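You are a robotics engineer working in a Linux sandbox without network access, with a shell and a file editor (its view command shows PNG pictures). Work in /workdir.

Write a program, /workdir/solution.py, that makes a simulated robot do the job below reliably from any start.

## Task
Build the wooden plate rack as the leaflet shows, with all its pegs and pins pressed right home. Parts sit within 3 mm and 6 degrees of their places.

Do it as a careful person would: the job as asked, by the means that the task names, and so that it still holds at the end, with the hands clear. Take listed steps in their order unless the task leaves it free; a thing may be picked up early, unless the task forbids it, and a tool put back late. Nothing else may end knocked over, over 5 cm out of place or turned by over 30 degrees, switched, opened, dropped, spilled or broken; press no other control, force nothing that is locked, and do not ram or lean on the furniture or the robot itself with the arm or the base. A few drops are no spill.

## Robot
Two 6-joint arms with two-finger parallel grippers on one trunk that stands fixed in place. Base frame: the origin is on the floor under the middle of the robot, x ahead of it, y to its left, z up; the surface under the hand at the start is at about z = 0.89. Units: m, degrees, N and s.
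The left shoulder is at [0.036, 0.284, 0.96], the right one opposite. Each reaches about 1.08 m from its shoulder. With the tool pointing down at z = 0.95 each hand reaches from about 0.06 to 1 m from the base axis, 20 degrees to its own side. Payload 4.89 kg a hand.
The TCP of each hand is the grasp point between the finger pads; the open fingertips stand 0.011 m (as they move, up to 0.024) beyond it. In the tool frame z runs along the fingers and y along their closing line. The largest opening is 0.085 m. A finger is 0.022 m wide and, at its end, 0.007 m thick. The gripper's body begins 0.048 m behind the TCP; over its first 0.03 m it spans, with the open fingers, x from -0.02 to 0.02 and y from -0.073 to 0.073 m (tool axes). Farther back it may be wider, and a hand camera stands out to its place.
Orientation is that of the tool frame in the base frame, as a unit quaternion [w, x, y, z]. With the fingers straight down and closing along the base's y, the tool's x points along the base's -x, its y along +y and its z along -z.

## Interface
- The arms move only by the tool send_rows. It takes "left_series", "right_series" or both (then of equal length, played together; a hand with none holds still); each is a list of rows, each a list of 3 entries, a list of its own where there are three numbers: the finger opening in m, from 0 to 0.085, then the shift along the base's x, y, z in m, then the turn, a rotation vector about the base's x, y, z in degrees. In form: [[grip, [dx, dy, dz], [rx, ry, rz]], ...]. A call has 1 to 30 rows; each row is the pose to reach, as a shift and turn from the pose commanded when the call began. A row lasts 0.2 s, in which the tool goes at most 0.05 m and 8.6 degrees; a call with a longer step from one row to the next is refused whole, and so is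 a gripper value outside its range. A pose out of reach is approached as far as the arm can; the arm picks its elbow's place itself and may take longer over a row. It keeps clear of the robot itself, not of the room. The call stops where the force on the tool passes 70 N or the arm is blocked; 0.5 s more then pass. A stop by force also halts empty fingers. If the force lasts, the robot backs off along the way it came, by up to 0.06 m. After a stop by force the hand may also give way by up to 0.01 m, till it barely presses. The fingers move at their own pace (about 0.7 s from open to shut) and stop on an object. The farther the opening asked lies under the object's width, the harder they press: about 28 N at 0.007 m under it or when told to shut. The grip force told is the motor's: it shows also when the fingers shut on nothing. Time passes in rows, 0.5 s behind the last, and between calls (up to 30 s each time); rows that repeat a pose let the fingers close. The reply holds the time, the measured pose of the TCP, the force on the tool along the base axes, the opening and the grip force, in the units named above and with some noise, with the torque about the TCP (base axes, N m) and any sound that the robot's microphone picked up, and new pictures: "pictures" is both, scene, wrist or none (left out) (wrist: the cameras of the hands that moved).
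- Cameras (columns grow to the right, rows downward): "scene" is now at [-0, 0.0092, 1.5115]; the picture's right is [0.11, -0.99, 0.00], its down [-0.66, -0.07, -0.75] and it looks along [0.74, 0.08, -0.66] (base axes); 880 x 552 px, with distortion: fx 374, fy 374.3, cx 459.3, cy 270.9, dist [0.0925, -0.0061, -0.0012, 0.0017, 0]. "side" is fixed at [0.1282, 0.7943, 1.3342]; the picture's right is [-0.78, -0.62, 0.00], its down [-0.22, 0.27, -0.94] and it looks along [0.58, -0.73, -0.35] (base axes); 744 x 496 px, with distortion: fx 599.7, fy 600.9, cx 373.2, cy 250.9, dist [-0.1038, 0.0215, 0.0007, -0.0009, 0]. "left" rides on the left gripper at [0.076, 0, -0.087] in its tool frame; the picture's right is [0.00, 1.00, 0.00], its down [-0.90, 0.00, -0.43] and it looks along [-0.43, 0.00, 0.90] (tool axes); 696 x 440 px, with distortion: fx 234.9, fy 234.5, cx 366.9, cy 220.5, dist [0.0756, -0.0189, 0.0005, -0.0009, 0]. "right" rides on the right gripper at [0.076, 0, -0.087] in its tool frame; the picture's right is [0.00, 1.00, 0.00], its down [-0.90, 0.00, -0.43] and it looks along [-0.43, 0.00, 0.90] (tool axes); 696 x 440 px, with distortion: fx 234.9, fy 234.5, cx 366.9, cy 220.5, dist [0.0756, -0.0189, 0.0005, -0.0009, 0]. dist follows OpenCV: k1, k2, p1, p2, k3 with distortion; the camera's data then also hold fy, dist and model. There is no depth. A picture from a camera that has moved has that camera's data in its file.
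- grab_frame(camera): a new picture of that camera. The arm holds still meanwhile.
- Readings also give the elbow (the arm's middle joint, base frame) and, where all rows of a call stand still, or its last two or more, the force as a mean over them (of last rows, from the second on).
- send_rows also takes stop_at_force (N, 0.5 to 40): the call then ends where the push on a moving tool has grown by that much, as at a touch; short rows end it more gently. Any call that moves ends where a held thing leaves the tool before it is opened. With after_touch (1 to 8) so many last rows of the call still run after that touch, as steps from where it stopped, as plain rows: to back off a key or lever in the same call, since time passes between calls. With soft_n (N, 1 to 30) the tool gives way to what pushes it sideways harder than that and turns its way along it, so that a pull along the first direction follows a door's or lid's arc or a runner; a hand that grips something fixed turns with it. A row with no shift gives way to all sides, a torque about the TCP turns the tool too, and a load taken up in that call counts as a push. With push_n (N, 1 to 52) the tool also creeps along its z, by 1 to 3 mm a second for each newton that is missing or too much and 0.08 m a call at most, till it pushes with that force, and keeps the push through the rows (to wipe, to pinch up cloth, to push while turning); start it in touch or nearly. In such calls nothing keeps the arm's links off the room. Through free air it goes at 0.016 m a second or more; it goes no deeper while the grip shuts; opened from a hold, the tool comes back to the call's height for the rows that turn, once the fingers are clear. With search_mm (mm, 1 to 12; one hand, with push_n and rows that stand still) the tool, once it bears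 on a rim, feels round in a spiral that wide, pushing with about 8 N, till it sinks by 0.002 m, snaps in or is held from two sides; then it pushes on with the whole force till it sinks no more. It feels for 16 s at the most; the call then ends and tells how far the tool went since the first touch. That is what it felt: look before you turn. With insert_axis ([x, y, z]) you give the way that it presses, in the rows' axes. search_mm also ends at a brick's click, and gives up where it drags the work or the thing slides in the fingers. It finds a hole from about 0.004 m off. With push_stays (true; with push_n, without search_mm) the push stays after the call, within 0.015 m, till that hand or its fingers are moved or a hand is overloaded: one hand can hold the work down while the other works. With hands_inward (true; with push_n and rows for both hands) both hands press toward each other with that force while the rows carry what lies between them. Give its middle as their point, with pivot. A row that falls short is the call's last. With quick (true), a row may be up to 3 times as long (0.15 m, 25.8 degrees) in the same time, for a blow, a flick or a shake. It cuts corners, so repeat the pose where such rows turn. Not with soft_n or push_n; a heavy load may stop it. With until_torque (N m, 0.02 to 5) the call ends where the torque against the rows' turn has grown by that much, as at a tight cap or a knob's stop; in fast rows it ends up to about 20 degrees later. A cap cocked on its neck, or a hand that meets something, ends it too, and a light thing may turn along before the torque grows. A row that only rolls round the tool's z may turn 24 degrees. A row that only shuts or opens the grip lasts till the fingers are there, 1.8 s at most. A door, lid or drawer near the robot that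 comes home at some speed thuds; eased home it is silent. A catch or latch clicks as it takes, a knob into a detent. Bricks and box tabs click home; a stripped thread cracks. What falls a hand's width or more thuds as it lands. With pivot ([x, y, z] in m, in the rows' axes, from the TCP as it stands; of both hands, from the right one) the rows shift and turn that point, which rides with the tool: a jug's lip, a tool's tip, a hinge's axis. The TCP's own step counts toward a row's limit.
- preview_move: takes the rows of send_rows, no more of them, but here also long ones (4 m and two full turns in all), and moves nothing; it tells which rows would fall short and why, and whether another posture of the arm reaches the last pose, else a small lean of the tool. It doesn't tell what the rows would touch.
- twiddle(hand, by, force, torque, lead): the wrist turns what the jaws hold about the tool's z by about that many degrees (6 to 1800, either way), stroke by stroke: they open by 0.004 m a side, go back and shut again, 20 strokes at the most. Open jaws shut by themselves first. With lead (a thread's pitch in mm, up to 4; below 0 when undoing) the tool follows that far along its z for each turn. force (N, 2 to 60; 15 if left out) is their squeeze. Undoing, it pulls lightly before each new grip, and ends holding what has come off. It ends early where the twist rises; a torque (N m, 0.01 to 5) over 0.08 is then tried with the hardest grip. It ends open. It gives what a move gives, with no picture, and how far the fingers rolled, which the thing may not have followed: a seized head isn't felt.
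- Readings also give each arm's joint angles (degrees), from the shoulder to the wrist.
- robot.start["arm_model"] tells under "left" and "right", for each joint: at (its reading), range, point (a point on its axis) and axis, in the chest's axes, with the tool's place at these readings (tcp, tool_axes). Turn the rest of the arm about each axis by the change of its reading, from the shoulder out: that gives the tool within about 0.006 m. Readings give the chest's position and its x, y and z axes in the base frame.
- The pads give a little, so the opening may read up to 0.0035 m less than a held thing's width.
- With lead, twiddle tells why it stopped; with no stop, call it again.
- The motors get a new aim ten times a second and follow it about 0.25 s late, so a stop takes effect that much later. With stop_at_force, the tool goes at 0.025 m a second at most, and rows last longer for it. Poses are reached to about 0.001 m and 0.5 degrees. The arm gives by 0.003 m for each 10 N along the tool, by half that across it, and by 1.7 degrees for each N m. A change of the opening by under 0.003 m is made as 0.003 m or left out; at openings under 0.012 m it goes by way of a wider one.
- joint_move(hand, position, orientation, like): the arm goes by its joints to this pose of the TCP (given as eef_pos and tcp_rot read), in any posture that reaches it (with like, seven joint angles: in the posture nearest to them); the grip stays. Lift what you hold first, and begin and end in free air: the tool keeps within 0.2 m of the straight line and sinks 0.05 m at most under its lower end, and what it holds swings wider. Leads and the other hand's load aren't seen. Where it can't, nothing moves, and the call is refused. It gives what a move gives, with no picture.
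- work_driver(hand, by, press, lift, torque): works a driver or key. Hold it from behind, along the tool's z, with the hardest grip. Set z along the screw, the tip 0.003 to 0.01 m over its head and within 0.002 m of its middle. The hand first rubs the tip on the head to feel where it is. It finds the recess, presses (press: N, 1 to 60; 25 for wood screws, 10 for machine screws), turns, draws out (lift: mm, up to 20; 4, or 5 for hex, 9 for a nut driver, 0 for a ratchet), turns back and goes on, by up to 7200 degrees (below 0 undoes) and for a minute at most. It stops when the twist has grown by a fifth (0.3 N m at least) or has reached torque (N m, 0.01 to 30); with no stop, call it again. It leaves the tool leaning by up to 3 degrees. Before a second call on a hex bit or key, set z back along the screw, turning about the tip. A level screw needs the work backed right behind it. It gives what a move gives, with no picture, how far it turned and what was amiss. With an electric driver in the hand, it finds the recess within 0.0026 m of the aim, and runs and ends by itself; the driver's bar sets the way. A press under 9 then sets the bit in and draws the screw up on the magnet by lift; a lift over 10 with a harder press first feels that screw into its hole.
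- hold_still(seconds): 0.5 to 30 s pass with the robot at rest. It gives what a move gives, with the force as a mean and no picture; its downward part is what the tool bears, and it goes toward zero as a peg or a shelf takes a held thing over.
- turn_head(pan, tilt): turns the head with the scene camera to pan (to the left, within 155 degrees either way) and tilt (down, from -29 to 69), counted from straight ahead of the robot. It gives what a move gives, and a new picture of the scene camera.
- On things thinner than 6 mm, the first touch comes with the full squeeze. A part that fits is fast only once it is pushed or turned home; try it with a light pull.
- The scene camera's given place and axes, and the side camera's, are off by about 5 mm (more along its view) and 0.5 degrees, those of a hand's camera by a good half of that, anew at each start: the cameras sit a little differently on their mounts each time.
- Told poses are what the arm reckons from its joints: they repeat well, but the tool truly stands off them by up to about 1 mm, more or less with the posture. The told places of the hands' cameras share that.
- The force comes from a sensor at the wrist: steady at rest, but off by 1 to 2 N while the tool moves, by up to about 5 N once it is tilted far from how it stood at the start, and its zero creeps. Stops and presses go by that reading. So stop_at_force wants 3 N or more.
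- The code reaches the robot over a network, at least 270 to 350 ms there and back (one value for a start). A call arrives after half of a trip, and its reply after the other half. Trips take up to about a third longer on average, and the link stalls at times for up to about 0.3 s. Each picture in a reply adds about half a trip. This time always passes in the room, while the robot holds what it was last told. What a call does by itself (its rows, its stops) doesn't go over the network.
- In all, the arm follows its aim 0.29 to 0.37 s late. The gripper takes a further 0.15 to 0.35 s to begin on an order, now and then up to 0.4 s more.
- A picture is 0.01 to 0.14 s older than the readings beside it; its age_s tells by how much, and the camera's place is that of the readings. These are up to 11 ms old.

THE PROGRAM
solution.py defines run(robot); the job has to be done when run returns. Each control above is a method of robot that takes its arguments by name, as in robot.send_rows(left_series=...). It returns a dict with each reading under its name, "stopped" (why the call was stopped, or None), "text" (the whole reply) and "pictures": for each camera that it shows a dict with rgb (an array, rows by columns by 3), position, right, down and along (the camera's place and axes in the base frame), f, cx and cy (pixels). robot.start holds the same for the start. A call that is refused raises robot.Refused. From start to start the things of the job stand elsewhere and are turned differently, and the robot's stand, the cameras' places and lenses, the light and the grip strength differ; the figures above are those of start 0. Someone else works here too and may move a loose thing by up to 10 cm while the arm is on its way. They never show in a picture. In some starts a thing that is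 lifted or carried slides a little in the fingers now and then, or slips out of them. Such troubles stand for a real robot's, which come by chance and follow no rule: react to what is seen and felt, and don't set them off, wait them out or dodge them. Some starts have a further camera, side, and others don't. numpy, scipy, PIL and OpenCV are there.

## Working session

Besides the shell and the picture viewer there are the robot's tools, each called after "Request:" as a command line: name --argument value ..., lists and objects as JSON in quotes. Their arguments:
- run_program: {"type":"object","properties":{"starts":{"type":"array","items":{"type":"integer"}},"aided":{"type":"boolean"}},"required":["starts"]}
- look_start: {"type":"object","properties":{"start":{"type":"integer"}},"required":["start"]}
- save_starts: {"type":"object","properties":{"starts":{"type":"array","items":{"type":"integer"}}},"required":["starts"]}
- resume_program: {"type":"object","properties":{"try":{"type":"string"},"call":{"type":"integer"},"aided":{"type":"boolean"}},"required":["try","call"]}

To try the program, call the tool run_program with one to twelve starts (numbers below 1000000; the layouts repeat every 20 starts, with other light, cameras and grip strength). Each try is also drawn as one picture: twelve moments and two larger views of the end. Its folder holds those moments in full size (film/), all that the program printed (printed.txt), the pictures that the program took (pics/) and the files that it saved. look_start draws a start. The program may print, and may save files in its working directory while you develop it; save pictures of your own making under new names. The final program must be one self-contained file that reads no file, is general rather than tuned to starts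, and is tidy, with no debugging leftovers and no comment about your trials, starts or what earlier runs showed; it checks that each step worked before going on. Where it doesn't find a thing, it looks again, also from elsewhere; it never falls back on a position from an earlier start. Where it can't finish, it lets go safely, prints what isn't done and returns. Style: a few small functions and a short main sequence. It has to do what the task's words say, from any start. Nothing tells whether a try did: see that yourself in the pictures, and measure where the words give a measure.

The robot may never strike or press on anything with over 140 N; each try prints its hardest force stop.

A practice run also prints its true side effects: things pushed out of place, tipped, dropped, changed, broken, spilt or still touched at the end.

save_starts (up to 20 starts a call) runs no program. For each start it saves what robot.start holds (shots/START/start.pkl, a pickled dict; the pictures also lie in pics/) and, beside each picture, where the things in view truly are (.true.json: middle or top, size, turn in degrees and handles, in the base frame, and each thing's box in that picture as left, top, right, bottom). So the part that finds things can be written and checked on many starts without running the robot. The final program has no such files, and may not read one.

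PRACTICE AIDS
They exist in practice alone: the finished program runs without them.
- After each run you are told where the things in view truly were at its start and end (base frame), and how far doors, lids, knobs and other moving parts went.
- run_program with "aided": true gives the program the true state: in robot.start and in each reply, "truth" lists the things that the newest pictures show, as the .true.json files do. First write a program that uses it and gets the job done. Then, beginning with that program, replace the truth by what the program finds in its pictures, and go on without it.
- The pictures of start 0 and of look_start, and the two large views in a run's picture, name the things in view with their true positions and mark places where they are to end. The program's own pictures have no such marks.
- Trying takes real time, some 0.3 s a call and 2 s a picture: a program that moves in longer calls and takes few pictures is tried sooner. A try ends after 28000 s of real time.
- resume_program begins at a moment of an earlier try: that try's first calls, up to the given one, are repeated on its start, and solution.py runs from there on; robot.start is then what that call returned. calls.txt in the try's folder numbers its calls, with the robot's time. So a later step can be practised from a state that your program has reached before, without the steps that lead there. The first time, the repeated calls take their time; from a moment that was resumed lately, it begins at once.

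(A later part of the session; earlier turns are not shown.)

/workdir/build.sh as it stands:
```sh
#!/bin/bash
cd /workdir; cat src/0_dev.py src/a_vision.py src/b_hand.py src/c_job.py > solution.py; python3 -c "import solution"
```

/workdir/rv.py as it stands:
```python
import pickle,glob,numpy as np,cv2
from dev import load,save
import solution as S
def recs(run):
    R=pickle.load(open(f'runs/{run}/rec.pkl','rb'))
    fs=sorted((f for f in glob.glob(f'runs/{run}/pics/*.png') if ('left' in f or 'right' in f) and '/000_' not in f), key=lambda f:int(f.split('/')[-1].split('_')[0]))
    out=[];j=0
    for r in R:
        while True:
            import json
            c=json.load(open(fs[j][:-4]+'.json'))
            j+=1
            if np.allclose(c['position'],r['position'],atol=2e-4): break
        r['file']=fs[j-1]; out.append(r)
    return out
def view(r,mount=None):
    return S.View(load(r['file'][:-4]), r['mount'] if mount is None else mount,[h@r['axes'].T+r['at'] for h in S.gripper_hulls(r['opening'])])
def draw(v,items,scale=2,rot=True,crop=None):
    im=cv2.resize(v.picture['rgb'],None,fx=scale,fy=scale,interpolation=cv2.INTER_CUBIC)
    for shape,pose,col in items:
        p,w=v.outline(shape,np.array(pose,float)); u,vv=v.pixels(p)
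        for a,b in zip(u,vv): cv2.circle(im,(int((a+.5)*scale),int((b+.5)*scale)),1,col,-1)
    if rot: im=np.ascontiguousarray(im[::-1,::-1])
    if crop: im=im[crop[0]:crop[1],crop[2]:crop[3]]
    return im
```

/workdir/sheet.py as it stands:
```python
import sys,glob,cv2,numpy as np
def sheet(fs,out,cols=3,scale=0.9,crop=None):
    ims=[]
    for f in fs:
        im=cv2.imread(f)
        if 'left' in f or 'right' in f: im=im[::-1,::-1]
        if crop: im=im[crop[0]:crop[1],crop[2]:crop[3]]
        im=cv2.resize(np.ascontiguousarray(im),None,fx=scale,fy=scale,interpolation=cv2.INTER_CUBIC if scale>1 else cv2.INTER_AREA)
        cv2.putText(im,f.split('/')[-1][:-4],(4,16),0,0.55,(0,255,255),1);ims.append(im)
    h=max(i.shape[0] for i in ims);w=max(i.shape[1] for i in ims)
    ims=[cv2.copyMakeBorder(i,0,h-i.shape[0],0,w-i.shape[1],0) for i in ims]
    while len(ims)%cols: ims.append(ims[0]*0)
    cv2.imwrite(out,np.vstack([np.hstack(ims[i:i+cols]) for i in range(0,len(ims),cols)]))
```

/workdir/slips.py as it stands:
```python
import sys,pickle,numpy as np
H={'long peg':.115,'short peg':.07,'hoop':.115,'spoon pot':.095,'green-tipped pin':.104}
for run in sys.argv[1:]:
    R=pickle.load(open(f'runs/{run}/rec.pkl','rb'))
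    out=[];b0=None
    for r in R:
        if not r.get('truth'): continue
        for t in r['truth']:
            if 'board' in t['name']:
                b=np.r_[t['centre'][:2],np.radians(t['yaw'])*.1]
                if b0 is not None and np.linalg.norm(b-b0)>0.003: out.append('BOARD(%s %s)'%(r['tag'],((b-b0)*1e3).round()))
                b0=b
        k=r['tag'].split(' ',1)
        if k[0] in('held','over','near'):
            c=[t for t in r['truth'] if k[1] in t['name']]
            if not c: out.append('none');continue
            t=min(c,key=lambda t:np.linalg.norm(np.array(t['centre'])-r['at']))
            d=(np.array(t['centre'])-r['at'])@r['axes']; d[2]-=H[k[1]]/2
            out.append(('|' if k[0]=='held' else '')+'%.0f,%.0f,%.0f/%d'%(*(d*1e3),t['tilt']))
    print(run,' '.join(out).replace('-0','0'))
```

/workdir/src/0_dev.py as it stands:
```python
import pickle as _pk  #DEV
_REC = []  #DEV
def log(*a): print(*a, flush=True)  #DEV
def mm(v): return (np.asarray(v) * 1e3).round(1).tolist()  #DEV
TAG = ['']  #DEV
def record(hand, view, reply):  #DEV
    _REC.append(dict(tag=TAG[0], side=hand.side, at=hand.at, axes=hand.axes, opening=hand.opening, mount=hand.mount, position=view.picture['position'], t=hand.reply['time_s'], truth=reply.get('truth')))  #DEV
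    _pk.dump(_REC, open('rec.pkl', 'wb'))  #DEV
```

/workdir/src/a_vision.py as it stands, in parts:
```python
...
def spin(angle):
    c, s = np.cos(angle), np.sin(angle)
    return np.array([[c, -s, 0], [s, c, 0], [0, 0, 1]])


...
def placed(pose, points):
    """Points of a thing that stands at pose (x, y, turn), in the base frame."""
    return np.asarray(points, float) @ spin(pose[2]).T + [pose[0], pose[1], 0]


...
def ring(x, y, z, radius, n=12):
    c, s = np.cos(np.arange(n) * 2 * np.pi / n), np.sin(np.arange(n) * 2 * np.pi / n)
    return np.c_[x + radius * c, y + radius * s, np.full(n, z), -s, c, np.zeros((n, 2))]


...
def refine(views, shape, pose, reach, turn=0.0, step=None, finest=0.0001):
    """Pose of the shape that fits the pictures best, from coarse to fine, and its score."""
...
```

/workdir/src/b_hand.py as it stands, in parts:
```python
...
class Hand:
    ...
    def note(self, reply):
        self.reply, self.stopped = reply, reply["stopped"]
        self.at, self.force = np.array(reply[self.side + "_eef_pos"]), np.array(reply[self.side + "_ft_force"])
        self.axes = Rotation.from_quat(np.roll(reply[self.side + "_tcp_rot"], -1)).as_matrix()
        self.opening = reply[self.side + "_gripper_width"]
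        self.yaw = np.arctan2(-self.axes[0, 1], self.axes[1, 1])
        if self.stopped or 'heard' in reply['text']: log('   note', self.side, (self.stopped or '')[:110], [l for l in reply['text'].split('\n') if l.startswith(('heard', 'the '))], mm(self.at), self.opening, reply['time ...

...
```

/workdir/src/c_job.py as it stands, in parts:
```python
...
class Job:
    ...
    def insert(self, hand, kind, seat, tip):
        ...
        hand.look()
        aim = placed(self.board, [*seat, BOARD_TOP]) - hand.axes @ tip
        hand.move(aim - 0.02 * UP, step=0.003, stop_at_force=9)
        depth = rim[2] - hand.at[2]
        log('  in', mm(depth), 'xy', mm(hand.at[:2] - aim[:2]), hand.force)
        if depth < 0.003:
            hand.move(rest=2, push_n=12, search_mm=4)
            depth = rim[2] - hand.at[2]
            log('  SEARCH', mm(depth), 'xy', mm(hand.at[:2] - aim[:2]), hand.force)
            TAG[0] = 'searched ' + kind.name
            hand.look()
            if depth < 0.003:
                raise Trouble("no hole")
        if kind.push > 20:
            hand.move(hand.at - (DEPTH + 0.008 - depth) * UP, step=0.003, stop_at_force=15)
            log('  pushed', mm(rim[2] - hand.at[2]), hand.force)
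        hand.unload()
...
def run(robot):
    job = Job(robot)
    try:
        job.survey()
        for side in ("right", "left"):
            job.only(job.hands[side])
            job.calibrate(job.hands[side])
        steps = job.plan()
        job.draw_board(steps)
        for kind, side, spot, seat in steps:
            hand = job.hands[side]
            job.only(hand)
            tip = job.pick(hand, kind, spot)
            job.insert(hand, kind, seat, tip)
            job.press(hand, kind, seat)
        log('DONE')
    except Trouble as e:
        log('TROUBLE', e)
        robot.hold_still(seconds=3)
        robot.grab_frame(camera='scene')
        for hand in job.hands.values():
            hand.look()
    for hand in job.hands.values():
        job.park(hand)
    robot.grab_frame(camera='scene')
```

```bash
cd /workdir && cat > t4.py <<'E'
from rv import *
import sys,re
from scipy.optimize import least_squares
SEATS=[(S.LONG_PEG,(u,v)) for u in (-0.125,-0.087,-0.049) for v in (-0.045,0.045)]+[(S.SHORT_PEG,(u,v)) for u in (-0.011,0.027) for v in (0.045,-0.045)]
def true_board(R):
    T=[r for r in R if r['tag'].startswith('near')][-1]['truth']
    b=[t for t in T if 'board' in t['name']][0]; b=np.array([*b['centre'][:2],np.radians(b['yaw'])])
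    pts={}
    for r in R:
        if r['tag'].startswith(('near','over')):
            for t in r['truth']:
                if 'peg' in t['name'] and abs(t['centre'][2]-(0.956 if 'long' in t['name'] else .934))<0.0011:
                    for k,s in SEATS:
                        if np.linalg.norm(S.placed(b,[*s,0])[:2]-t['centre'][:2])<0.006: pts.setdefault(s,[]).append(t['centre'][:2])
    A=np.array([[*s,0] for s in pts]);B=np.array([np.mean(p,0) for p in pts.values()])
    return least_squares(lambda x:np.r_[(S.placed(x,A)[:,:2]-B).ravel(),x[:2]-b[:2]],b).x
def flat(fitted,edge=True):
    rings=[S.ring(u,v,S.BOARD_TOP,r,16 if r<0.01 else 30) for u,v,r in S.HOLES if not any(abs(u-s[0])<0.002 and (k is S.STEEL_HOOP or abs(v-s[1])<0.002) for k,s in fitted)]
    return np.vstack([S.BOARD_EDGE]*edge+rings)
if __name__=='__main__':
  E={}
  for run in sys.argv[1:]:
    R=recs(run);b=true_board(R);fitted=[]
    last=None
    for r in R:
        if r['tag'].startswith('over'): last=r
        if r['tag'].startswith('near'):
            kind=[k for k in (S.LONG_PEG,S.SHORT_PEG,S.STEEL_HOOP,S.SPOON_POT,S.GREEN_PIN) if k.name==r['tag'][5:]][0]
            p=(r['at']-[*b[:2],0])@S.spin(b[2])
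            cands=[(u,v) for u,v,_ in S.HOLES]+[(-0.162,0),(0.064,0)]
            seat=min(cands,key=lambda s:np.linalg.norm(p[:2]-s))
            t=min([t for t in r['truth'] if kind.name in t['name']],key=lambda t:np.linalg.norm(np.array(t['centre'])-r['at']))
            truegap=S.placed(b,[*seat,0])[:2]-t['centre'][:2]
            row=[]
            for name,q,edge in (('over',last,1),('overH',last,0),('near',r,1),('nearH',r,0)):
                pose,sc=S.refine([view(q)],flat(fitted,edge),b,0.004,0.012)
                e=(S.placed(pose,[*seat,0])-S.placed(b,[*seat,0]))@r['axes']
                E.setdefault((run,r['side'],name),[]).append(e[:2]*1e3)
                row.append('%s %5.1f %5.1f %5.2f (%.2f)'%(name,e[0]*1e3,e[1]*1e3,np.degrees(pose[2]-b[2]),sc))
            if len(sys.argv)==2: print(kind.name[:5],r['side'][0],' | '.join(row),' part-in-tool',((np.array(t['centre'])-r['at'])@r['axes']*1e3)[:2].round(1))
            fitted.append((kind,seat))
  for k,v in E.items(): print(k,np.mean(v,0).round(1),np.std(v,0).round(2),end='\n' if k[2]=='nearH' else ' ')
E
python3 t4.py 007_start8; python3 t4.py 007_start{5,6,7,9,10} | sed "s/'007_start//g; s/'//g"
```

```text
long  l over   0.6   0.2  0.09 (0.30) | overH   0.5   0.1  0.14 (0.32) | near   0.8  -0.1  0.04 (0.28) | nearH   0.7  -0.1  0.05 (0.32)  part-in-tool [-0.2  0.1]
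long  l over   1.1  -0.2  0.22 (0.29) | overH   1.0  -0.2  0.19 (0.30) | near   1.0   0.0  0.13 (0.23) | nearH   0.9   0.0  0.14 (0.25)  part-in-tool [-0.8  0.2]
long  l over   0.9  -0.1  0.04 (0.31) | overH   0.9  -0.1  0.00 (0.33) | near   0.4  -0.3  0.09 (0.28) | nearH   0.4  -0.3  0.10 (0.31)  part-in-tool [-0.8 -0. ]
long  l over   0.7  -0.3  0.04 (0.33) | overH   0.7  -0.3  0.10 (0.35) | near   0.6  -0.2  0.17 (0.22) | nearH   0.6  -0.2  0.20 (0.23)  part-in-tool [-0.8 -0.4]
long  l over   0.9   0.6 -0.17 (0.34) | overH   0.9   0.7 -0.15 (0.36) | near   0.3   0.7 -0.09 (0.29) | nearH   0.4   0.7 -0.10 (0.32)  part-in-tool [-0.8 -0.2]
long  l over   0.1   0.8 -0.08 (0.36) | overH   0.2   0.8 -0.14 (0.40) | near  -0.1   0.7 -0.08 (0.25) | nearH  -0.0   0.8 -0.10 (0.26)  part-in-tool [-1.1  0.5]
short r over  -0.9  -1.7 -0.17 (0.37) | overH  -0.9  -1.7 -0.19 (0.43) | near  -0.5  -1.9 -0.17 (0.14) | nearH   1.0  -2.5  1.02 (0.13)  part-in-tool [0.5 0.5]
short r over  -0.6  -1.9  0.16 (0.25) | overH  -0.9  -2.1  0.44 (0.29) | near  -0.5  -1.4 -0.16 (0.15) | nearH  -0.4  -1.2 -0.27 (0.16)  part-in-tool [0.7 0.7]
short r over  -1.0  -2.0 -0.19 (0.36) | overH  -1.0  -2.0 -0.17 (0.43) | near  -1.0  -2.1 -0.15 (0.22) | nearH  -0.9  -2.1 -0.13 (0.25)  part-in-tool [0.9 0.1]
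short r over  -0.3  -2.0 -0.11 (0.27) | overH  -0.4  -2.1  0.08 (0.31) | near  -0.9  -1.8 -0.15 (0.17) | nearH  -0.9  -1.9 -0.16 (0.20)  part-in-tool [0.4 0.6]
hoop l over   1.3  -1.0 -0.04 (0.43) | overH   1.4  -1.0  0.00 (0.47) | near   1.3  -0.7  0.00 (0.37) | nearH   1.2  -0.8 -0.04 (0.42)  part-in-tool [ 0.  -0.9]
('007_start8', 'left', 'over') [0.8 0. ] [0.35 0.57] ('007_start8', 'left', 'overH') [ 0.8 -0. ] [0.37 0.59] ('007_start8', 'left', 'near') [0.6 0. ] [0.41 0.46] ('007_start8', 'left', 'nearH') [0.6 0. ] [0.38 0.51]
('007_start8', 'right', 'over') [-0.7 -1.9] [0.28 0.11] ('007_start8', 'right', 'overH') [-0.8 -2. ] [0.23 0.16] ('007_start8', 'right', 'near') [-0.8 -1.8] [0.21 0.25] ('007_start8', 'right', 'nearH') [-0.3 -1.9] [0.77 0.45]
(5, left, over) [-0.6 -0.7] [0.47 0.35] (5, left, overH) [-0.6 -0.8] [0.46 0.35] (5, left, near) [-0.8 -0.7] [0.28 0.33] (5, left, nearH) [-0.8 -0.7] [0.29 0.34]
(5, right, over) [0.5 0.2] [0.49 0.75] (5, right, overH) [0.5 0.1] [0.68 0.73] (5, right, near) [0.4 0.4] [0.56 0.62] (5, right, nearH) [0.5 0.2] [0.73 0.61]
(6, left, over) [-0.2  1.5] [1.   0.78] (6, left, overH) [-0.2  1.5] [1.05 0.76] (6, left, near) [-0.6  1.7] [0.98 0.78] (6, left, nearH) [-0.6  1.7] [1.01 0.8 ]
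(6, right, over) [-0.2 -0.5] [0.28 0.36] (6, right, overH) [-0.1 -0.4] [0.35 0.3 ] (6, right, near) [-0.  -0.4] [0.27 0.39] (6, right, nearH) [ 0.3 -0.5] [0.52 0.51]
(7, left, over) [-0.3 -1. ] [0.59 0.09] (7, left, overH) [-0.4 -1. ] [0.59 0.11] (7, left, near) [-0.6 -0.7] [0.55 0.18] (7, left, nearH) [-0.5 -0.7] [0.55 0.19]
(7, right, over) [-0.  -1.3] [0.69 0.42] (7, right, overH) [ 0.1 -1.4] [0.83 0.51] (7, right, near) [ 0.  -1.4] [0.68 0.51] (7, right, nearH) [ 0.  -1.5] [0.8  0.56]
(9, left, over) [ 1.  -0.4] [0.18 0.78] (9, left, overH) [ 1.  -0.4] [0.18 0.79] (9, left, near) [ 1.1 -0.1] [0.18 0.64] (9, left, nearH) [ 1.1 -0.1] [0.11 0.64]
(9, right, over) [-0.7  0.2] [0.22 0.46] (9, right, overH) [-0.6  0.3] [0.39 0.46] (9, right, near) [-0.4  0.5] [0.46 0.52] (9, right, nearH) [-0.2  0.4] [0.58 0.39]
(10, left, over) [0.5 1. ] [0.62 0.15] (10, left, overH) [0.4 0.9] [0.6  0.17] (10, left, near) [0.5 1.2] [0.45 0.18] (10, left, nearH) [0.6 1.1] [0.39 0.19]
(10, right, over) [-0.8  0.1] [0.53 0.45] (10, right, overH) [-1.   0.1] [0.61 0.46] (10, right, near) [-1.1  0.2] [0.42 0.49] (10, right, nearH) [-1.2  0.3] [0.54 0.53]
```

```bash
cd /workdir && grep -B1 -A1 "SEARCH 1.6" runs/007_start8/printed.txt | cut -c1-400; python3 - <<'E'
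d=open('src/0_dev.py').read()
d=d.replace("def log(*a): print(*a, flush=True)  #DEV","def log(*a): print(*a, file=open('log.txt', 'a'), flush=True)  #DEV")
open('src/0_dev.py','w').write(d)
c=open('src/c_job.py').read()
c=c.replace("log('DONE')","print('DONE')").replace("log('TROUBLE', e)","print('TROUBLE', e)")
c=c.replace("log('  SEARCH', mm(depth),","log('  SEARCH', (hand.stopped or '')[:100], mm(depth),")
open('src/c_job.py','w').write(c)
b=open('src/b_hand.py').read()
b=b.replace("if self.stopped or 'heard' in reply['text']:","if (self.stopped and 'as was asked' not in self.stopped) or 'heard' in reply['text']:").replace("[:110]","[:200]")
open('src/b_hand.py','w').write(b)
E
./build.sh; rm -f log.txt
```

```text
  in -0.0 xy [0.3, -0.4] [0.4 0.9 2.6]
  SEARCH 1.6 xy [0.3, -1.5] [-2.2  1.8  9.6]
TROUBLE no hole
```

Request:
run_program --starts '[11,12,13,14,15,16,17,18,19]' --aided true

```text
start 11: the program ran to its end; ended at 819 s after 397 calls; force stops 0; side effects: none; picture: runs/008_start11/film.png
truly, at the start (base frame, m): plate rack board middle [0.625, 0.127, 0.902], turned 164.0 degrees; steel hoop middle [0.741, 0.435, 0.952], turned -2.0 degrees; steel hoop middle [0.76, -0.195, 0.951], turned 0.0 degrees; steel spoon pot middle [0.748, -0.33, 0.941], turned -90.0 degrees; long peg middle [0.591, 0.505, 0.951], turned -92.0 degrees; long peg middle [0.589, 0.439, 0.951], turned -92.0 degrees; long peg middle [0.587, 0.373, 0.951], turned -92.0 degrees; long peg middle [0.668, 0.503, 0.951], turned -92.0 degrees; long peg middle [0.666, 0.437, 0.951], turned -92.0 degrees; long peg middle [0.664, 0.371, 0.951], turned -92.0 degrees; short peg middle [0.608, -0.134, 0.929], turned -90.0 degrees; short peg middle [0.608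, -0.2, 0.929], turned -90.0 degrees; short peg middle [0.608, -0.266, 0.929], turned -90.0 degrees; short peg middle [0.685, -0.134, 0.929], turned -90.0 degrees; green-tipped pin middle [0.685, -0.2, 0.946], turned -90.0 degrees; green-tipped pin middle [0.685, -0.266, 0.946], turned -90.0 degrees
truly, at the end (base frame, m): plate rack board middle [0.626, 0.127, 0.902], turned 164.0 degrees; steel hoop middle [0.781, 0.082, 0.957], turned -16.0 degrees; steel hoop middle [0.564, 0.144, 0.957], turned -16.0 degrees; steel spoon pot middle [0.493, 0.131, 0.946], turned -106.0 degrees; long peg middle [0.722, 0.146, 0.956], turned -106.0 degrees; long peg middle [0.733, 0.049, 0.956], turned -94.0 degrees; long peg middle [0.758, 0.135, 0.956], turned -106.0 degrees; long peg middle [0.66, 0.07, 0.956], turned -106.0 degrees; long peg middle [0.685, 0.156, 0.956], turned -106.0 degrees; long peg middle [0.697, 0.059, 0.956], turned -106.0 degrees; short peg middle [0.624, 0.08, 0.934], turned -106.0 degrees; short peg middle [0.649, 0.167, 0.934], turned -106.0 degrees; short peg middle [0.587, 0.091, 0.934], turned -106.0 degrees; short peg middle [0.612, 0.177, 0.934], turned -106.0 degrees; green-tipped pin middle [0.541, 0.205, 0.951], turned -106.0 degrees; green-tipped pin middle [0.493, 0.22, 0.951], turned -107.0 degrees
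DONE

start 12: the program ran to its end; ended at 794 s after 396 calls; force stops 0; side effects: none; picture: runs/008_start12/film.png
truly, at the start (base frame, m): plate rack board middle [0.541, 0.085, 0.902], turned -2.0 degrees; steel hoop middle [0.621, 0.329, 0.952], turned 5.0 degrees; steel hoop middle [0.66, -0.295, 0.951], turned 0.0 degrees; steel spoon pot middle [0.648, -0.43, 0.941], turned -90.0 degrees; long peg middle [0.464, 0.381, 0.951], turned -85.0 degrees; long peg middle [0.47, 0.316, 0.951], turned -85.0 degrees; long peg middle [0.476, 0.25, 0.951], turned -85.0 degrees; long peg middle [0.54, 0.388, 0.951], turned -85.0 degrees; long peg middle [0.546, 0.323, 0.951], turned -85.0 degrees; long peg middle [0.552, 0.257, 0.951], turned -85.0 degrees; short peg middle [0.508, -0.234, 0.929], turned -90.0 degrees; short peg middle [0.508, -0.3, 0.929], turned -90.0 degrees; short peg middle [0.508, -0.366, 0.929], turned -90.0 degrees; short peg middle [0.585, -0.234, 0.929], turned -90.0 degrees; green-tipped pin middle [0.585, -0.3, 0.946], turned -90.0 degrees; green-tipped pin middle [0.585, -0.366, 0.946], turned -90.0 degrees
truly, at the end (base frame, m): plate rack board middle [0.541, 0.087, 0.902], turned -2.0 degrees; steel hoop middle [0.605, 0.085, 0.957], turned -2.0 degrees; steel hoop middle [0.381, 0.093, 0.957], turned -2.0 degrees; steel spoon pot middle [0.671, 0.115, 0.946], turned -91.0 degrees; long peg middle [0.453, 0.045, 0.956], turned -92.0 degrees; long peg middle [0.418, 0.136, 0.956], turned -92.0 degrees; long peg middle [0.415, 0.046, 0.956], turned -92.0 degrees; long peg middle [0.494, 0.134, 0.956], turned -92.0 degrees; long peg middle [0.491, 0.044, 0.956], turned -92.0 degrees; long peg middle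 [0.456, 0.135, 0.956], turned -92.0 degrees; short peg middle [0.532, 0.132, 0.934], turned -92.0 degrees; short peg middle [0.529, 0.042, 0.934], turned -93.0 degrees; short peg middle [0.57, 0.131, 0.934], turned -90.0 degrees; short peg middle [0.567, 0.041, 0.934], turned -92.0 degrees; green-tipped pin middle [0.643, 0.031, 0.951], turned -92.0 degrees; green-tipped pin middle [0.692, 0.03, 0.951], turned -92.0 degrees
DONE

start 13: the program ran to its end; ended at 846 s after 416 calls; force stops 0; side effects: none; picture: runs/008_start13/film.png
truly, at the start (base frame, m): plate rack board middle [0.558, 0.057, 0.902], turned 28.0 degrees; steel hoop middle [0.677, 0.369, 0.952], turned 7.0 degrees; steel hoop middle [0.71, -0.245, 0.951], turned 0.0 degrees; steel spoon pot middle [0.698, -0.38, 0.941], turned -90.0 degrees; long peg middle [0.518, 0.415, 0.951], turned -83.0 degrees; long peg middle [0.526, 0.349, 0.951], turned -83.0 degrees; long peg middle [0.535, 0.284, 0.951], turned -83.0 degrees; long peg middle [0.594, 0.425, 0.951], turned -83.0 degrees; long peg middle [0.603, 0.359, 0.951], turned -83.0 degrees; long peg middle [0.611, 0.294, 0.951], turned -83.0 degrees; short peg middle [0.558, -0.184, 0.929], turned -90.0 degrees; short peg middle [0.558, -0.25, 0.929], turned -90.0 degrees; short peg middle [0.558, -0.316, 0.929], turned -90.0 degrees; short peg middle [0.635, -0.184, 0.929], turned -90.0 degrees; green-tipped pin middle [0.635, -0.25, 0.946], turned -90.0 degrees; green-tipped pin middle [0.635, -0.316, 0.946], turned -90.0 degrees
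truly, at the end (base frame, m): plate rack board middle [0.546, 0.042, 0.902], turned 28.0 degrees; steel hoop middle [0.603, 0.073, 0.957], turned -152.0 degrees; steel hoop middle [0.404, -0.035, 0.957], turned -152.0 degrees; steel spoon pot middle [0.644, 0.132, 0.946], turned -61.0 degrees; long peg middle [0.491, -0.039, 0.956], turned -61.0 degrees; long peg middle [0.415, 0.022, 0.956], turned -61.0 degrees; long peg middle [0.458, -0.057, 0.956], turned -62.0 degrees; long peg middle [0.482, 0.058, 0.956], turned -62.0 degrees; long peg middle [0.525, -0.021, 0.956], turned -53.0 degrees; long peg middle [0.449, 0.04, 0.956], turned -62.0 degrees; short peg middle [0.515, 0.076, 0.934], turned -62.0 degrees; short peg middle [0.558, -0.003, 0.934], turned -62.0 degrees; short peg middle [0.549, 0.094, 0.934], turned -62.0 degrees; short peg middle [0.591, 0.015, 0.934], turned -62.0 degrees; green-tipped pin middle [0.662, 0.045, 0.951], turned -62.0 degrees; green-tipped pin middle [0.706, 0.068, 0.951], turned -62.0 degrees
DONE

start 14: the program ran to its end; ended at 838 s after 399 calls; force stops 0; side effects: none; picture: runs/008_start14/film.png
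truly, at the start (base frame, m): plate rack board middle [0.513, 0.007, 0.902], turned -165.0 degrees; steel hoop middle [0.652, 0.351, 0.952], turned 5.0 degrees; steel hoop middle [0.66, -0.295, 0.951], turned 0.0 degrees; steel spoon pot middle [0.648, -0.43, 0.941], turned -90.0 degrees; long peg middle [0.495, 0.403, 0.951], turned -85.0 degrees; long peg middle [0.501, 0.337, 0.951], turned -85.0 degrees; long peg middle [0.507, 0.272, 0.951], turned -85.0 degrees; long peg middle [0.572, 0.41, 0.951], turned -85.0 degrees; long peg middle [0.578, 0.344, 0.951], turned -85.0 degrees; long peg middle [0.584, 0.279, 0.951], turned -85.0 degrees; short peg middle [0.508, -0.234, 0.929], turned -90.0 degrees; short peg middle [0.508, -0.3, 0.929], turned -90.0 degrees; short peg middle [0.508, -0.366, 0.929], turned -90.0 degrees; short peg middle [0.585, -0.234, 0.929], turned -90.0 degrees; green-tipped pin middle [0.585, -0.3, 0.946], turned -90.0 degrees; green-tipped pin middle [0.585, -0.366, 0.946], turned -90.0 degrees
truly, at the end (base frame, m): plate rack board middle [0.512, 0.008, 0.902], turned -164.0 degrees; steel hoop middle [0.667, 0.053, 0.957], turned -164.0 degrees; steel hoop middle [0.45, -0.009, 0.957], turned -164.0 degrees; steel spoon pot middle [0.398, -0.059, 0.946], turned -74.0 degrees; long peg middle [0.583, 0.075, 0.956], turned -74.0 degrees; long peg middle [0.644, -0.001, 0.956], turned -49.0 degrees; long peg middle [0.62, 0.085, 0.956], turned -74.0 degrees; long peg middle [0.571, -0.022, 0.956], turned -75.0 degrees; long peg middle [0.547, 0.065, 0.956], turned -74.0 degrees; long peg middle [0.608, -0.012, 0.956], turned -74.0 degrees; short peg middle [0.534, -0.032, 0.934], turned -74.0 degrees; short peg middle [0.51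, 0.054, 0.934], turned -74.0 degrees; short peg middle [0.498, -0.043, 0.934], turned -74.0 degrees; short peg middle [0.473, 0.044, 0.934], turned -74.0 degrees; green-tipped pin middle [0.398, 0.03, 0.951], turned -97.0 degrees; green-tipped pin middle [0.35, 0.017, 0.951], turned -74.0 degrees
DONE

start 15: the program ran to its end; ended at 118 s after 45 calls; force stops 0; side effects: pr long2 is still touched; picture: runs/008_start15/film.png
truly, at the start (base frame, m): plate rack board middle [0.604, 0.124, 0.902], turned -92.0 degrees; steel hoop middle [0.705, 0.441, 0.952], turned 1.0 degrees; steel hoop middle [0.71, -0.195, 0.951], turned 0.0 degrees; steel spoon pot middle [0.698, -0.33, 0.941], turned -90.0 degrees; long peg middle [0.552, 0.506, 0.951], turned -89.0 degrees; long peg middle [0.553, 0.44, 0.951], turned -89.0 degrees; long peg middle [0.553, 0.374, 0.951], turned -89.0 degrees; long peg middle [0.629, 0.506, 0.951], turned -89.0 degrees; long peg middle [0.63, 0.44, 0.951], turned -89.0 degrees; long peg middle [0.63, 0.374, 0.951], turned -89.0 degrees; short peg middle [0.558, -0.134, 0.929], turned -90.0 degrees; short peg middle [0.558, -0.2, 0.929], turned -90.0 degrees; short peg middle [0.558, -0.266, 0.929], turned -90.0 degrees; short peg middle [0.635, -0.134, 0.929], turned -90.0 degrees; green-tipped pin middle [0.635, -0.2, 0.946], turned -90.0 degrees; green-tipped pin middle [0.635, -0.266, 0.946], turned -90.0 degrees
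truly, at the end (base frame, m): plate rack board middle [0.604, 0.124, 0.902], turned -92.0 degrees; steel hoop middle [0.705, 0.441, 0.952], turned 1.0 degrees; steel hoop middle [0.71, -0.195, 0.951], turned 0.0 degrees; steel spoon pot middle [0.698, -0.33, 0.941], turned -90.0 degrees; long peg middle [0.552, 0.505, 0.951], turned -89.0 degrees; long peg middle [0.553, 0.439, 0.951], turned -89.0 degrees; long peg middle [0.399, 0.5, 1.153], turned -78.0 degrees; long peg middle [0.629, 0.506, 0.951], turned -89.0 degrees; long peg middle [0.63, 0.44, 0.951], turned -89.0 degrees; long peg middle [0.63, 0.374, 0.951], turned -89.0 degrees; short peg middle [0.558, -0.134, 0.929], turned -90.0 degrees; short peg middle [0.558, -0.2, 0.929], turned -90.0 degrees; short peg middle [0.558, -0.266, 0.929], turned -90.0 degrees; short peg middle [0.635, -0.134, 0.929], turned -90.0 degrees; green-tipped pin middle [0.635, -0.2, 0.946], turned -90.0 degrees; green-tipped pin middle [0.635, -0.266, 0.946], turned -90.0 degrees
TROUBLE no hole

start 16: the program ran to its end; ended at 843 s after 410 calls; force stops 0; side effects: none; picture: runs/008_start16/film.png
truly, at the start (base frame, m): plate rack board middle [0.631, 0.137, 0.902], turned 155.0 degrees; steel hoop middle [0.751, 0.429, 0.952], turned -5.0 degrees; steel hoop middle [0.76, -0.195, 0.951], turned 0.0 degrees; steel spoon pot middle [0.748, -0.33, 0.941], turned -90.0 degrees; long peg middle [0.605, 0.508, 0.951], turned -95.0 degrees; long peg middle [0.599, 0.442, 0.951], turned -95.0 degrees; long peg middle [0.594, 0.376, 0.951], turned -95.0 degrees; long peg middle [0.682, 0.501, 0.951], turned -95.0 degrees; long peg middle [0.676, 0.435, 0.951], turned -95.0 degrees;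 long peg middle [0.67, 0.37, 0.951], turned -95.0 degrees; short peg middle [0.608, -0.134, 0.929], turned -90.0 degrees; short peg middle [0.608, -0.2, 0.929], turned -90.0 degrees; short peg middle [0.608, -0.266, 0.929], turned -90.0 degrees; short peg middle [0.685, -0.134, 0.929], turned -90.0 degrees; green-tipped pin middle [0.685, -0.2, 0.946], turned -90.0 degrees; green-tipped pin middle [0.685, -0.266, 0.946], turned -90.0 degrees
truly, at the end (base frame, m): plate rack board middle [0.617, 0.128, 0.902], turned 156.0 degrees; steel hoop middle [0.765, 0.063, 0.957], turned -24.0 degrees; steel hoop middle [0.559, 0.155, 0.957], turned -24.0 degrees; steel spoon pot middle [0.486, 0.15, 0.946], turned -114.0 degrees; long peg middle [0.715, 0.134, 0.956], turned -114.0 degrees; long peg middle [0.713, 0.036, 0.956], turned -113.0 degrees; long peg middle [0.75, 0.119, 0.956], turned -114.0 degrees; long peg middle [0.644, 0.067, 0.956], turned -115.0 degrees; long peg middle [0.68, 0.15, 0.956], turned -114.0 degrees; long peg middle [0.679, 0.052, 0.956], turned -114.0 degrees; short peg middle [0.609, 0.083, 0.934], turned -115.0 degrees; short peg middle [0.646, 0.165, 0.934], turned -114.0 degrees; short peg middle [0.574, 0.098, 0.934], turned -113.0 degrees; short peg middle [0.611, 0.18, 0.934], turned -114.0 degrees; green-tipped pin middle [0.545, 0.218, 0.951], turned -114.0 degrees; green-tipped pin middle [0.499, 0.238, 0.951], turned -114.0 degrees
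DONE

start 17: the program ran to its end; ended at 680 s after 337 calls; force stops 0; side effects: pr hoop1 is still touched; picture: runs/008_start17/film.png
truly, at the start (base frame, m): plate rack board middle [0.519, 0.173, 0.902], turned 1.0 degrees; steel hoop middle [0.649, 0.455, 0.952], turned 2.0 degrees; steel hoop middle [0.66, -0.195, 0.951], turned 0.0 degrees; steel spoon pot middle [0.648, -0.33, 0.941], turned -90.0 degrees; long peg middle [0.495, 0.516, 0.951], turned -88.0 degrees; long peg middle [0.497, 0.45, 0.951], turned -88.0 degrees; long peg middle [0.499, 0.384, 0.951], turned -88.0 degrees; long peg middle [0.572, 0.518, 0.951], turned -88.0 degrees; long peg middle [0.574, 0.452, 0.951], turned -88.0 degrees; long peg middle [0.576, 0.386, 0.951], turned -88.0 degrees; short peg middle [0.508, -0.134, 0.929], turned -90.0 degrees; short peg middle [0.508, -0.2, 0.929], turned -90.0 degrees; short peg middle [0.508, -0.266, 0.929], turned -90.0 degrees; short peg middle [0.585, -0.134, 0.929], turned -90.0 degrees; green-tipped pin middle [0.585, -0.2, 0.946], turned -90.0 degrees; green-tipped pin middle [0.585, -0.266, 0.946], turned -90.0 degrees
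truly, at the end (base frame, m): plate rack board middle [0.484, 0.138, 0.902], turned 1.0 degrees; steel hoop middle [0.548, 0.138, 0.957], turned -179.0 degrees; steel hoop middle [0.379, -0.422, 1.151], turned -90.0 degrees; steel spoon pot middle [0.648, -0.33, 0.941], turned -90.0 degrees; long peg middle [0.398, 0.091, 0.956], turned -89.0 degrees; long peg middle [0.359, 0.181, 0.956], turned -89.0 degrees; long peg middle [0.36, 0.091, 0.956], turned -79.0 degrees; long peg middle [0.435, 0.182, 0.956], turned -89.0 degrees; long peg middle [0.436, 0.092, 0.956], turned -89.0 degrees; long peg middle [0.397, 0.181, 0.956], turned -89.0 degrees; short peg middle [0.473, 0.183, 0.934], turned -90.0 degrees; short peg middle [0.474, 0.093, 0.934], turned -88.0 degrees; short peg middle [0.51, 0.183, 0.934], turned -90.0 degrees; short peg middle [0.512, 0.093, 0.934], turned -89.0 degrees; green-tipped pin middle [0.585, -0.2, 0.946], turned -90.0 degrees; green-tipped pin middle [0.585, -0.266, 0.946], turned -90.0 degrees
TROUBLE no hole

start 18: the program ran to its end; ended at 858 s after 407 calls; force stops 0; side effects: none; picture: runs/008_start18/film.png
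truly, at the start (base frame, m): plate rack board middle [0.584, 0.024, 0.902], turned 155.0 degrees; steel hoop middle [0.71, 0.396, 0.952], turned 2.0 degrees; steel hoop middle [0.71, -0.245, 0.951], turned 0.0 degrees; steel spoon pot middle [0.698, -0.38, 0.941], turned -90.0 degrees; long peg middle [0.556, 0.458, 0.951], turned -88.0 degrees; long peg middle [0.558, 0.392, 0.951], turned -88.0 degrees; long peg middle [0.56, 0.326, 0.951], turned -88.0 degrees; long peg middle [0.633, 0.46, 0.951], turned -88.0 degrees; long peg middle [0.635, 0.394, 0.951], turned -88.0 degrees; long peg middle [0.637, 0.328, 0.951], turned -88.0 degrees; short peg middle [0.558, -0.184, 0.929], turned -90.0 degrees; short peg middle [0.558, -0.25, 0.929], turned -90.0 degrees; short peg middle [0.558, -0.316, 0.929], turned -90.0 degrees; short peg middle [0.635, -0.184, 0.929], turned -90.0 degrees; green-tipped pin middle [0.635, -0.25, 0.946], turned -90.0 degrees; green-tipped pin middle [0.635, -0.316, 0.946], turned -90.0 degrees
truly, at the end (base frame, m): plate rack board middle [0.572, 0.032, 0.902], turned 155.0 degrees; steel hoop middle [0.718, -0.038, 0.957], turned -26.0 degrees; steel hoop middle [0.514, 0.059, 0.957], turned -25.0 degrees; steel spoon pot middle [0.442, 0.058, 0.946], turned -116.0 degrees; long peg middle [0.67, 0.035, 0.956], turned -116.0 degrees; long peg middle [0.665, -0.062, 0.956], turned -103.0 degrees; long peg middle [0.704, 0.019, 0.956], turned -115.0 degrees; long peg middle [0.597, -0.03, 0.956], turned -115.0 degrees; long peg middle [0.635, 0.052, 0.956], turned -115.0 degrees; long peg middle [0.631, -0.046, 0.956], turned -115.0 degrees; short peg middle [0.562, -0.013, 0.934], turned -115.0 degrees; short peg middle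 [0.601, 0.068, 0.934], turned -116.0 degrees; short peg middle [0.528, 0.003, 0.934], turned -116.0 degrees; short peg middle [0.567, 0.084, 0.934], turned -115.0 degrees; green-tipped pin middle [0.501, 0.123, 0.951], turned -116.0 degrees; green-tipped pin middle [0.456, 0.144, 0.951], turned -116.0 degrees
DONE

start 19: the program ran to its end; ended at 832 s after 398 calls; force stops 0; side effects: none; picture: runs/008_start19/film.png
truly, at the start (base frame, m): plate rack board middle [0.604, 0.059, 0.902], turned -87.0 degrees; steel hoop middle [0.688, 0.373, 0.952], turned -5.0 degrees; steel hoop middle [0.71, -0.245, 0.951], turned 0.0 degrees; steel spoon pot middle [0.698, -0.38, 0.941], turned -90.0 degrees; long peg middle [0.543, 0.453, 0.951], turned -95.0 degrees; long peg middle [0.537, 0.388, 0.951], turned -95.0 degrees; long peg middle [0.531, 0.322, 0.951], turned -95.0 degrees; long peg middle [0.62, 0.446, 0.951], turned -95.0 degrees; long peg middle [0.614, 0.38, 0.951], turned -95.0 degrees; long peg middle [0.607, 0.315, 0.951], turned -95.0 degrees; short peg middle [0.558, -0.184, 0.929], turned -90.0 degrees; short peg middle [0.558, -0.25, 0.929], turned -90.0 degrees; short peg middle [0.558, -0.316, 0.929], turned -90.0 degrees; short peg middle [0.635, -0.184, 0.929], turned -90.0 degrees; green-tipped pin middle [0.635, -0.25, 0.946], turned -90.0 degrees; green-tipped pin middle [0.635, -0.316, 0.946], turned -90.0 degrees
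truly, at the end (base frame, m): plate rack board middle [0.604, 0.059, 0.902], turned -87.0 degrees; steel hoop middle [0.597, 0.221, 0.957], turned -88.0 degrees; steel hoop middle [0.608, -0.005, 0.957], turned -87.0 degrees; steel spoon pot middle [0.644, -0.068, 0.946], turned -177.0 degrees; long peg middle [0.556, 0.144, 0.956], turned -177.0 degrees; long peg middle [0.644, 0.186, 0.956], turned -177.0 degrees; long peg middle [0.554, 0.182, 0.956], turned -178.0 degrees; long peg middle [0.647, 0.11, 0.956], turned -177.0 degrees; long peg middle [0.557, 0.106, 0.956], turned -177.0 degrees; long peg middle [0.646, 0.148, 0.956], turned -178.0 degrees; short peg middle [0.649, 0.072, 0.934], turned -178.0 degrees; short peg middle [0.559, 0.068, 0.934], turned -178.0 degrees; short peg middle [0.651, 0.034, 0.934], turned -178.0 degrees; short peg middle [0.561, 0.03, 0.934], turned -178.0 degrees; green-tipped pin middle [0.557, -0.046, 0.951], turned -178.0 degrees; green-tipped pin middle [0.56, -0.096, 0.951], turned -179.0 degrees
DONE
```

```bash
cd /workdir; python3 slips.py 008_start{11,12,13,14,15,16,17,18,19}; cat runs/008_start15/log.txt | cut -c1-300; tail -8 runs/008_start17/log.txt | cut -c1-300; grep -h "MOVED" runs/008*/log.txt | cut -c1-140
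```

```text
008_start11 |-1,0,-12/0 0,-1,-13/0 -1,-1,-12/0 |-1,-1,-12/0 -1,0,-12/0 -1,0,-12/0 |-1,0,-11/0 -1,0,-12/0 -2,0,-12/0 |-1,0,-11/0 -1,0,-12/0 -1,-1,-12/0 |-2,0,-12/0 -2,0,-12/0 -2,0,-12/0 |-1,0,-12/0 -2,0,-12/1 -2,0,-12/0 |0,0,-12/0 1,0,-12/0 1,0,-11/0 |0,0,-12/0 0,0,-12/0 0,0,-12/0 |0,0,-12/0 1,0,-12/1 0,1,-12/1 |1,0,-12/0 1,0,-12/0 1,0,-12/0 |1,-1,-10/1 1,-1,-11/1 1,-1,-11/1 |1,0,-11/0 1,0,-10/0 0,-1,-11/0 |0,0,-11/0 0,0,-11/0 1,0,-12/1 |0,-1,-16/1 0,-1,-16/1 1,0,-16/1 |1,-1,-16/1 0,0,-16/1 1,0,-15/1
008_start12 |2,0,-13/0 2,1,-13/0 2,0,-12/0 |2,0,-12/0 2,0,-13/0 2,0,-13/1 |2,0,-12/0 2,1,-12/0 2,0,-12/0 |1,0,-12/0 0,1,-12/0 1,0,-11/0 |1,0,-13/0 2,0,-13/0 1,0,-12/0 |1,0,-12/0 1,0,-12/0 2,0,-12/0 |-2,0,-12/0 -2,0,-12/1 -2,0,-12/0 |-1,0,-11/0 -1,-1,-12/1 -2,0,-11/0 |-1,0,-12/0 -1,0,-12/0 -1,0,-11/0 |-1,0,-12/1 -1,0,-11/0 -1,-1,-11/0 |0,1,-10/0 -1,0,-11/1 0,1,-11/1 |0,0,-10/1 -1,-1,-10/1 -1,-1,-11/1 |-2,-1,-13/0 -3,-1,-13/0 -2,0,-13/1 |-1,0,-16/0 -2,0,-15/0 -2,0,-15/1 |-2,0,-15/0 -2,0,-15/1 -1,0,-15/0
008_start13 BOARD(calib [-12. -15.   0.]) |1,0,-12/0 1,-1,-12/0 2,0,-12/0 |0,-1,-12/0 1,0,-11/0 1,0,-11/0 |0,-1,-11/0 1,0,-11/1 2,0,-12/0 |1,0,-13/0 2,0,-12/0 1,-1,-13/0 |1,-1,-12/0 1,0,-12/0 1,0,-12/0 |-1,-1,-11/0 1,-1,-12/0 1,0,-12/0 |-1,-1,-11/0 -1,-1,-12/1 -1,-1,-12/1 |0,-1,-12/0 0,-1,-12/0 1,-1,-13/0 |0,0,-11/0 0,-1,-11/0 0,-1,-11/0 |0,-1,-12/0 1,-1,-12/0 0,-1,-12/0 |0,0,-11/1 -1,0,-11/1 -1,0,-10/0 |-1,0,-10/0 -2,0,-10/0 -1,0,-11/0 |0,-1,-12/0 -1,-1,-12/0 -1,-1,-12/0 |0,0,-16/1 0,-1,-16/1 0,-1,-16/0 |0,0,-15/1 -1,0,-15/1 -1,0,-15/0
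008_start14 |-1,0,-12/0 0,0,-12/0 0,0,-12/0 |-1,-1,-12/0 -1,0,-12/0 -1,0,-12/0 |-2,0,-12/0 -1,0,-12/1 -2,-1,-13/0 |-1,0,-12/0 -1,0,-13/0 -1,0,-12/0 |-1,0,-12/0 -2,0,-11/0 -1,0,-12/0 |-2,0,-12/0 -1,0,-12/0 -1,0,-12/0 |1,0,-11/0 1,0,-12/0 1,0,-11/0 |1,0,-12/0 2,0,-12/0 1,-1,-12/0 |1,0,-12/0 1,0,-12/0 1,0,-13/0 |1,1,-12/0 1,0,-12/0 1,0,-12/0 |0,0,-10/0 0,0,-11/0 0,0,-11/0 |0,0,-11/0 0,0,-11/0 0,0,-10/0 |0,0,-13/0 1,0,-13/0 0,-1,-12/0 |1,0,-16/0 0,-1,-16/1 1,-1,-18/1 |1,-1,-16/0 1,-1,-15/1 1,0,-16/1
008_start15 |1,1,-12/0 1,0,-12/0 0,0,-12/0
008_start16 BOARD(calib [-14.  -9.   2.]) |0,0,-12/0 1,0,-11/0 0,0,-12/0 |1,0,-12/0 1,0,-12/0 1,0,-12/0 |2,-1,-11/0 1,0,-12/0 1,0,-12/0 |1,0,-12/0 0,0,-12/0 0,0,-12/0 |0,0,-12/0 1,0,-12/0 0,-1,-13/0 |1,0,-11/0 0,0,-11/1 1,0,-12/0 |2,0,-12/0 2,1,-12/0 2,1,-13/0 |1,0,-12/0 1,0,-12/0 1,1,-13/0 |1,0,-12/0 1,1,-12/0 1,0,-13/0 |1,0,-12/0 0,0,-12/1 1,0,-12/0 |1,0,-10/0 1,1,-10/0 1,1,-10/0 |-1,1,-11/1 0,1,-11/0 -1,1,-10/0 |1,0,-11/0 1,0,-11/0 1,0,-12/0 |1,1,-16/0 1,0,-17/1 1,1,-16/1 |1,0,-17/0 2,0,-16/0 1,0,-17/0
008_start17 BOARD(calib [-35. -35.   0.]) |1,1,-12/0 0,1,-11/1 0,0,-12/0 |0,0,-11/1 0,0,-12/0 -1,1,-12/0 |0,0,-12/0 -1,1,-13/1 0,0,-12/0 |0,0,-12/0 -1,0,-12/1 0,0,-12/0 |0,0,-12/0 -1,0,-12/0 0,0,-12/0 |1,1,-11/0 0,0,-11/0 1,0,-11/0 |-2,1,-12/0 0,0,-12/0 -1,0,-12/1 |-1,0,-12/0 -1,-1,-13/0 0,-1,-12/0 |-2,0,-13/0 -1,0,-13/1 -1,0,-12/0 |-1,0,-11/0 -2,0,-12/1 -1,0,-12/0 |-1,0,-10/0 0,0,-10/0 0,1,-11/0 |0,-1,-10/1 1,0,-10/1 1,0,-10/1
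008_start18 BOARD(calib [-12.   8.   0.]) |0,0,-12/0 0,0,-11/0 0,0,-13/0 |1,0,-12/0 0,1,-12/0 0,0,-12/0 |1,0,-12/0 1,0,-12/0 0,1,-12/0 |1,1,-13/0 1,0,-13/0 1,0,-13/1 |1,0,-11/0 1,0,-11/0 1,0,-11/0 |1,0,-11/0 1,1,-11/0 1,0,-12/0 |1,0,-12/0 1,0,-12/0 1,-1,-12/0 |1,0,-11/0 1,0,-12/0 1,0,-11/0 |1,0,-12/0 1,0,-12/0 1,0,-12/0 |1,0,-13/0 1,-1,-13/0 1,1,-13/0 |1,1,-10/1 1,0,-10/1 1,1,-10/0 |-2,1,-11/1 -2,1,-12/1 -2,0,-11/1 |0,0,-11/0 0,-1,-12/0 0,1,-12/0 |1,0,-16/1 0,0,-16/1 1,0,-16/1 |0,1,-16/1 1,1,-16/1 0,1,-16/1
008_start19 |1,0,-12/0 0,0,-13/0 0,0,-12/0 |0,0,-11/0 0,-1,-12/1 0,-1,-11/0 |0,0,-12/0 0,0,-12/0 0,0,-12/0 |1,0,-11/0 1,0,-11/0 0,0,-11/0 |0,0,-12/0 0,0,-12/0 1,0,-13/0 |0,0,-10/0 0,0,-11/1 0,0,-12/0 |1,0,-12/0 1,0,-12/0 2,0,-12/0 |1,0,-12/0 1,1,-13/0 1,0,-13/0 |1,0,-12/0 0,0,-13/1 1,0,-12/0 |1,0,-12/0 0,0,-12/0 1,1,-12/0 |1,0,-11/0 1,0,-10/0 1,0,-11/0 |-1,0,-10/1 -1,1,-10/1 -1,1,-10/1 |0,0,-13/0 0,0,-13/0 0,0,-13/0 |1,0,-16/1 1,1,-16/1 1,1,-16/0 |1,0,-16/1 0,1,-16/1 0,1,-16/1
calib [14, 16, 15, 16] [2.7, -0.3, -2.8] [ 0.07 -0.16 -0.03] [602.6, 123.4] -91.51 [0.06 0.17]
calib [15, 16, 15, 16] [3.1, -0.6, 4.6] [-0.13 -0.26 -0.1 ] [604.4, 122.8] -92.01 [0.07 0.19]
long peg kit [-10.5, 0.8] -0.1 0.40 alt 0.18 part [0.2, -0.2] [0.47 0.49] 
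  board [-0.4, -0.5] 0.04 0.43 0.43 alt 0.36 
  in 0.0 xy [0.8, -0.5] [ 0.2 -0.5  1.4]
  SEARCH  1.4 xy [2.1, -0.8] [-2.5  1.2  6.6]
  in 0.1 xy [0.4, 0.3] [-0.5 -0.8  0.9]
   note left stopped in row 3 (left hand): it sank and bears again, or is held from two sides; the commanded pose is now the measured one ['the left tool went since the first touch: [-0.0011, 0.0019, -0.0175]'] [548.2, 139.2, 1002.4] 0.0073 597.1
  SEARCH stopped in row 3 (left hand): it sank and bears again, or is held from two sides; the commanded pose 17.4 xy [-0.2, 2.3] [-0.6  0.   1.5]
  press -0.4 -0.7 [-0.7 -0.4  9.6]
hoop kit [0.0, 0.2] 0.1 0.44 alt 0.25 part [-0.4, 0.0] [0.28 0.32] 
  board [-1.7, 0.7] -0.13 0.43 0.46 alt 0.23 
  in 0.1 xy [-0.5, -0.1] [2.1 0.1 1.8]
  SEARCH  1.9 xy [0.8, 0.2] [ 1.7 -0.8  7.1]
  board [3.9, -0.1] 0.43 0.59 0.59 alt 0.38 MOVED
  board [1.4, 5.8] 1.24 0.57 0.57 alt 0.35 MOVED
  board [2.5, -1.2] -1.01 0.58 0.58 alt 0.35 MOVED
```

```bash
cd /workdir && tail -14 runs/008_start15/calls.txt | tr '\n' ';'; echo; tail -14 runs/008_start17/calls.txt| tr '\n' ';'; echo; grep -h SEARCH runs/008*/log.txt | sed 's/stopped in row [0-9]* ([a-z]* hand): //' | awk '{print $2,$3,$4}' | sort | uniq -c | sort -rn | head; grep -h "SEARCH  " runs/008*/log.txt;  python3 - <<'E'
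from rv import *
from sheet import sheet
fs=[]
for run in ('008_start15','008_start17','007_start8'):
    R=recs(run)
    fs+=[[r for r in R if r['tag'].startswith(k)][i]['file'] for k,i in (('near',-1),('searched',-3))]
sheet(fs,'v/a.png',cols=6,scale=2.0,crop=(110,330,250,410))
E
```

```text
32 80.1 s grab_frame;33 83.0 s send_rows;34 84.8 s send_rows;35 85.1 s grab_frame;36 87.6 s send_rows;37 105.2 s send_rows;38 105.5 s grab_frame;39 109.5 s hold_still;40 109.8 s grab_frame;41 110.3 s grab_frame;42 110.8 s grab_frame;43 115.5 s send_rows;44 117.3 s send_rows;45 117.7 s grab_frame;
324 644.6 s send_rows;325 646.3 s send_rows;326 646.6 s grab_frame;327 649.0 s send_rows;328 666.5 s send_rows;329 666.8 s grab_frame;330 670.7 s hold_still;331 671.0 s grab_frame;332 671.4 s grab_frame;333 671.8 s grab_frame;334 673.7 s send_rows;335 678.8 s send_rows;336 679.9 s send_rows;337 680.2 s grab_frame;
     48 it sank and
      1 16.7 xy [0.8,
      1 1.9 xy [0.8,
      1 1.4 xy [2.1,
  SEARCH  1.4 xy [2.1, -0.8] [-2.5  1.2  6.6]
  SEARCH  1.9 xy [0.8, 0.2] [ 1.7 -0.8  7.1]
  SEARCH  16.7 xy [0.8, 1.4] [-1.6 -1.   7.7]
```

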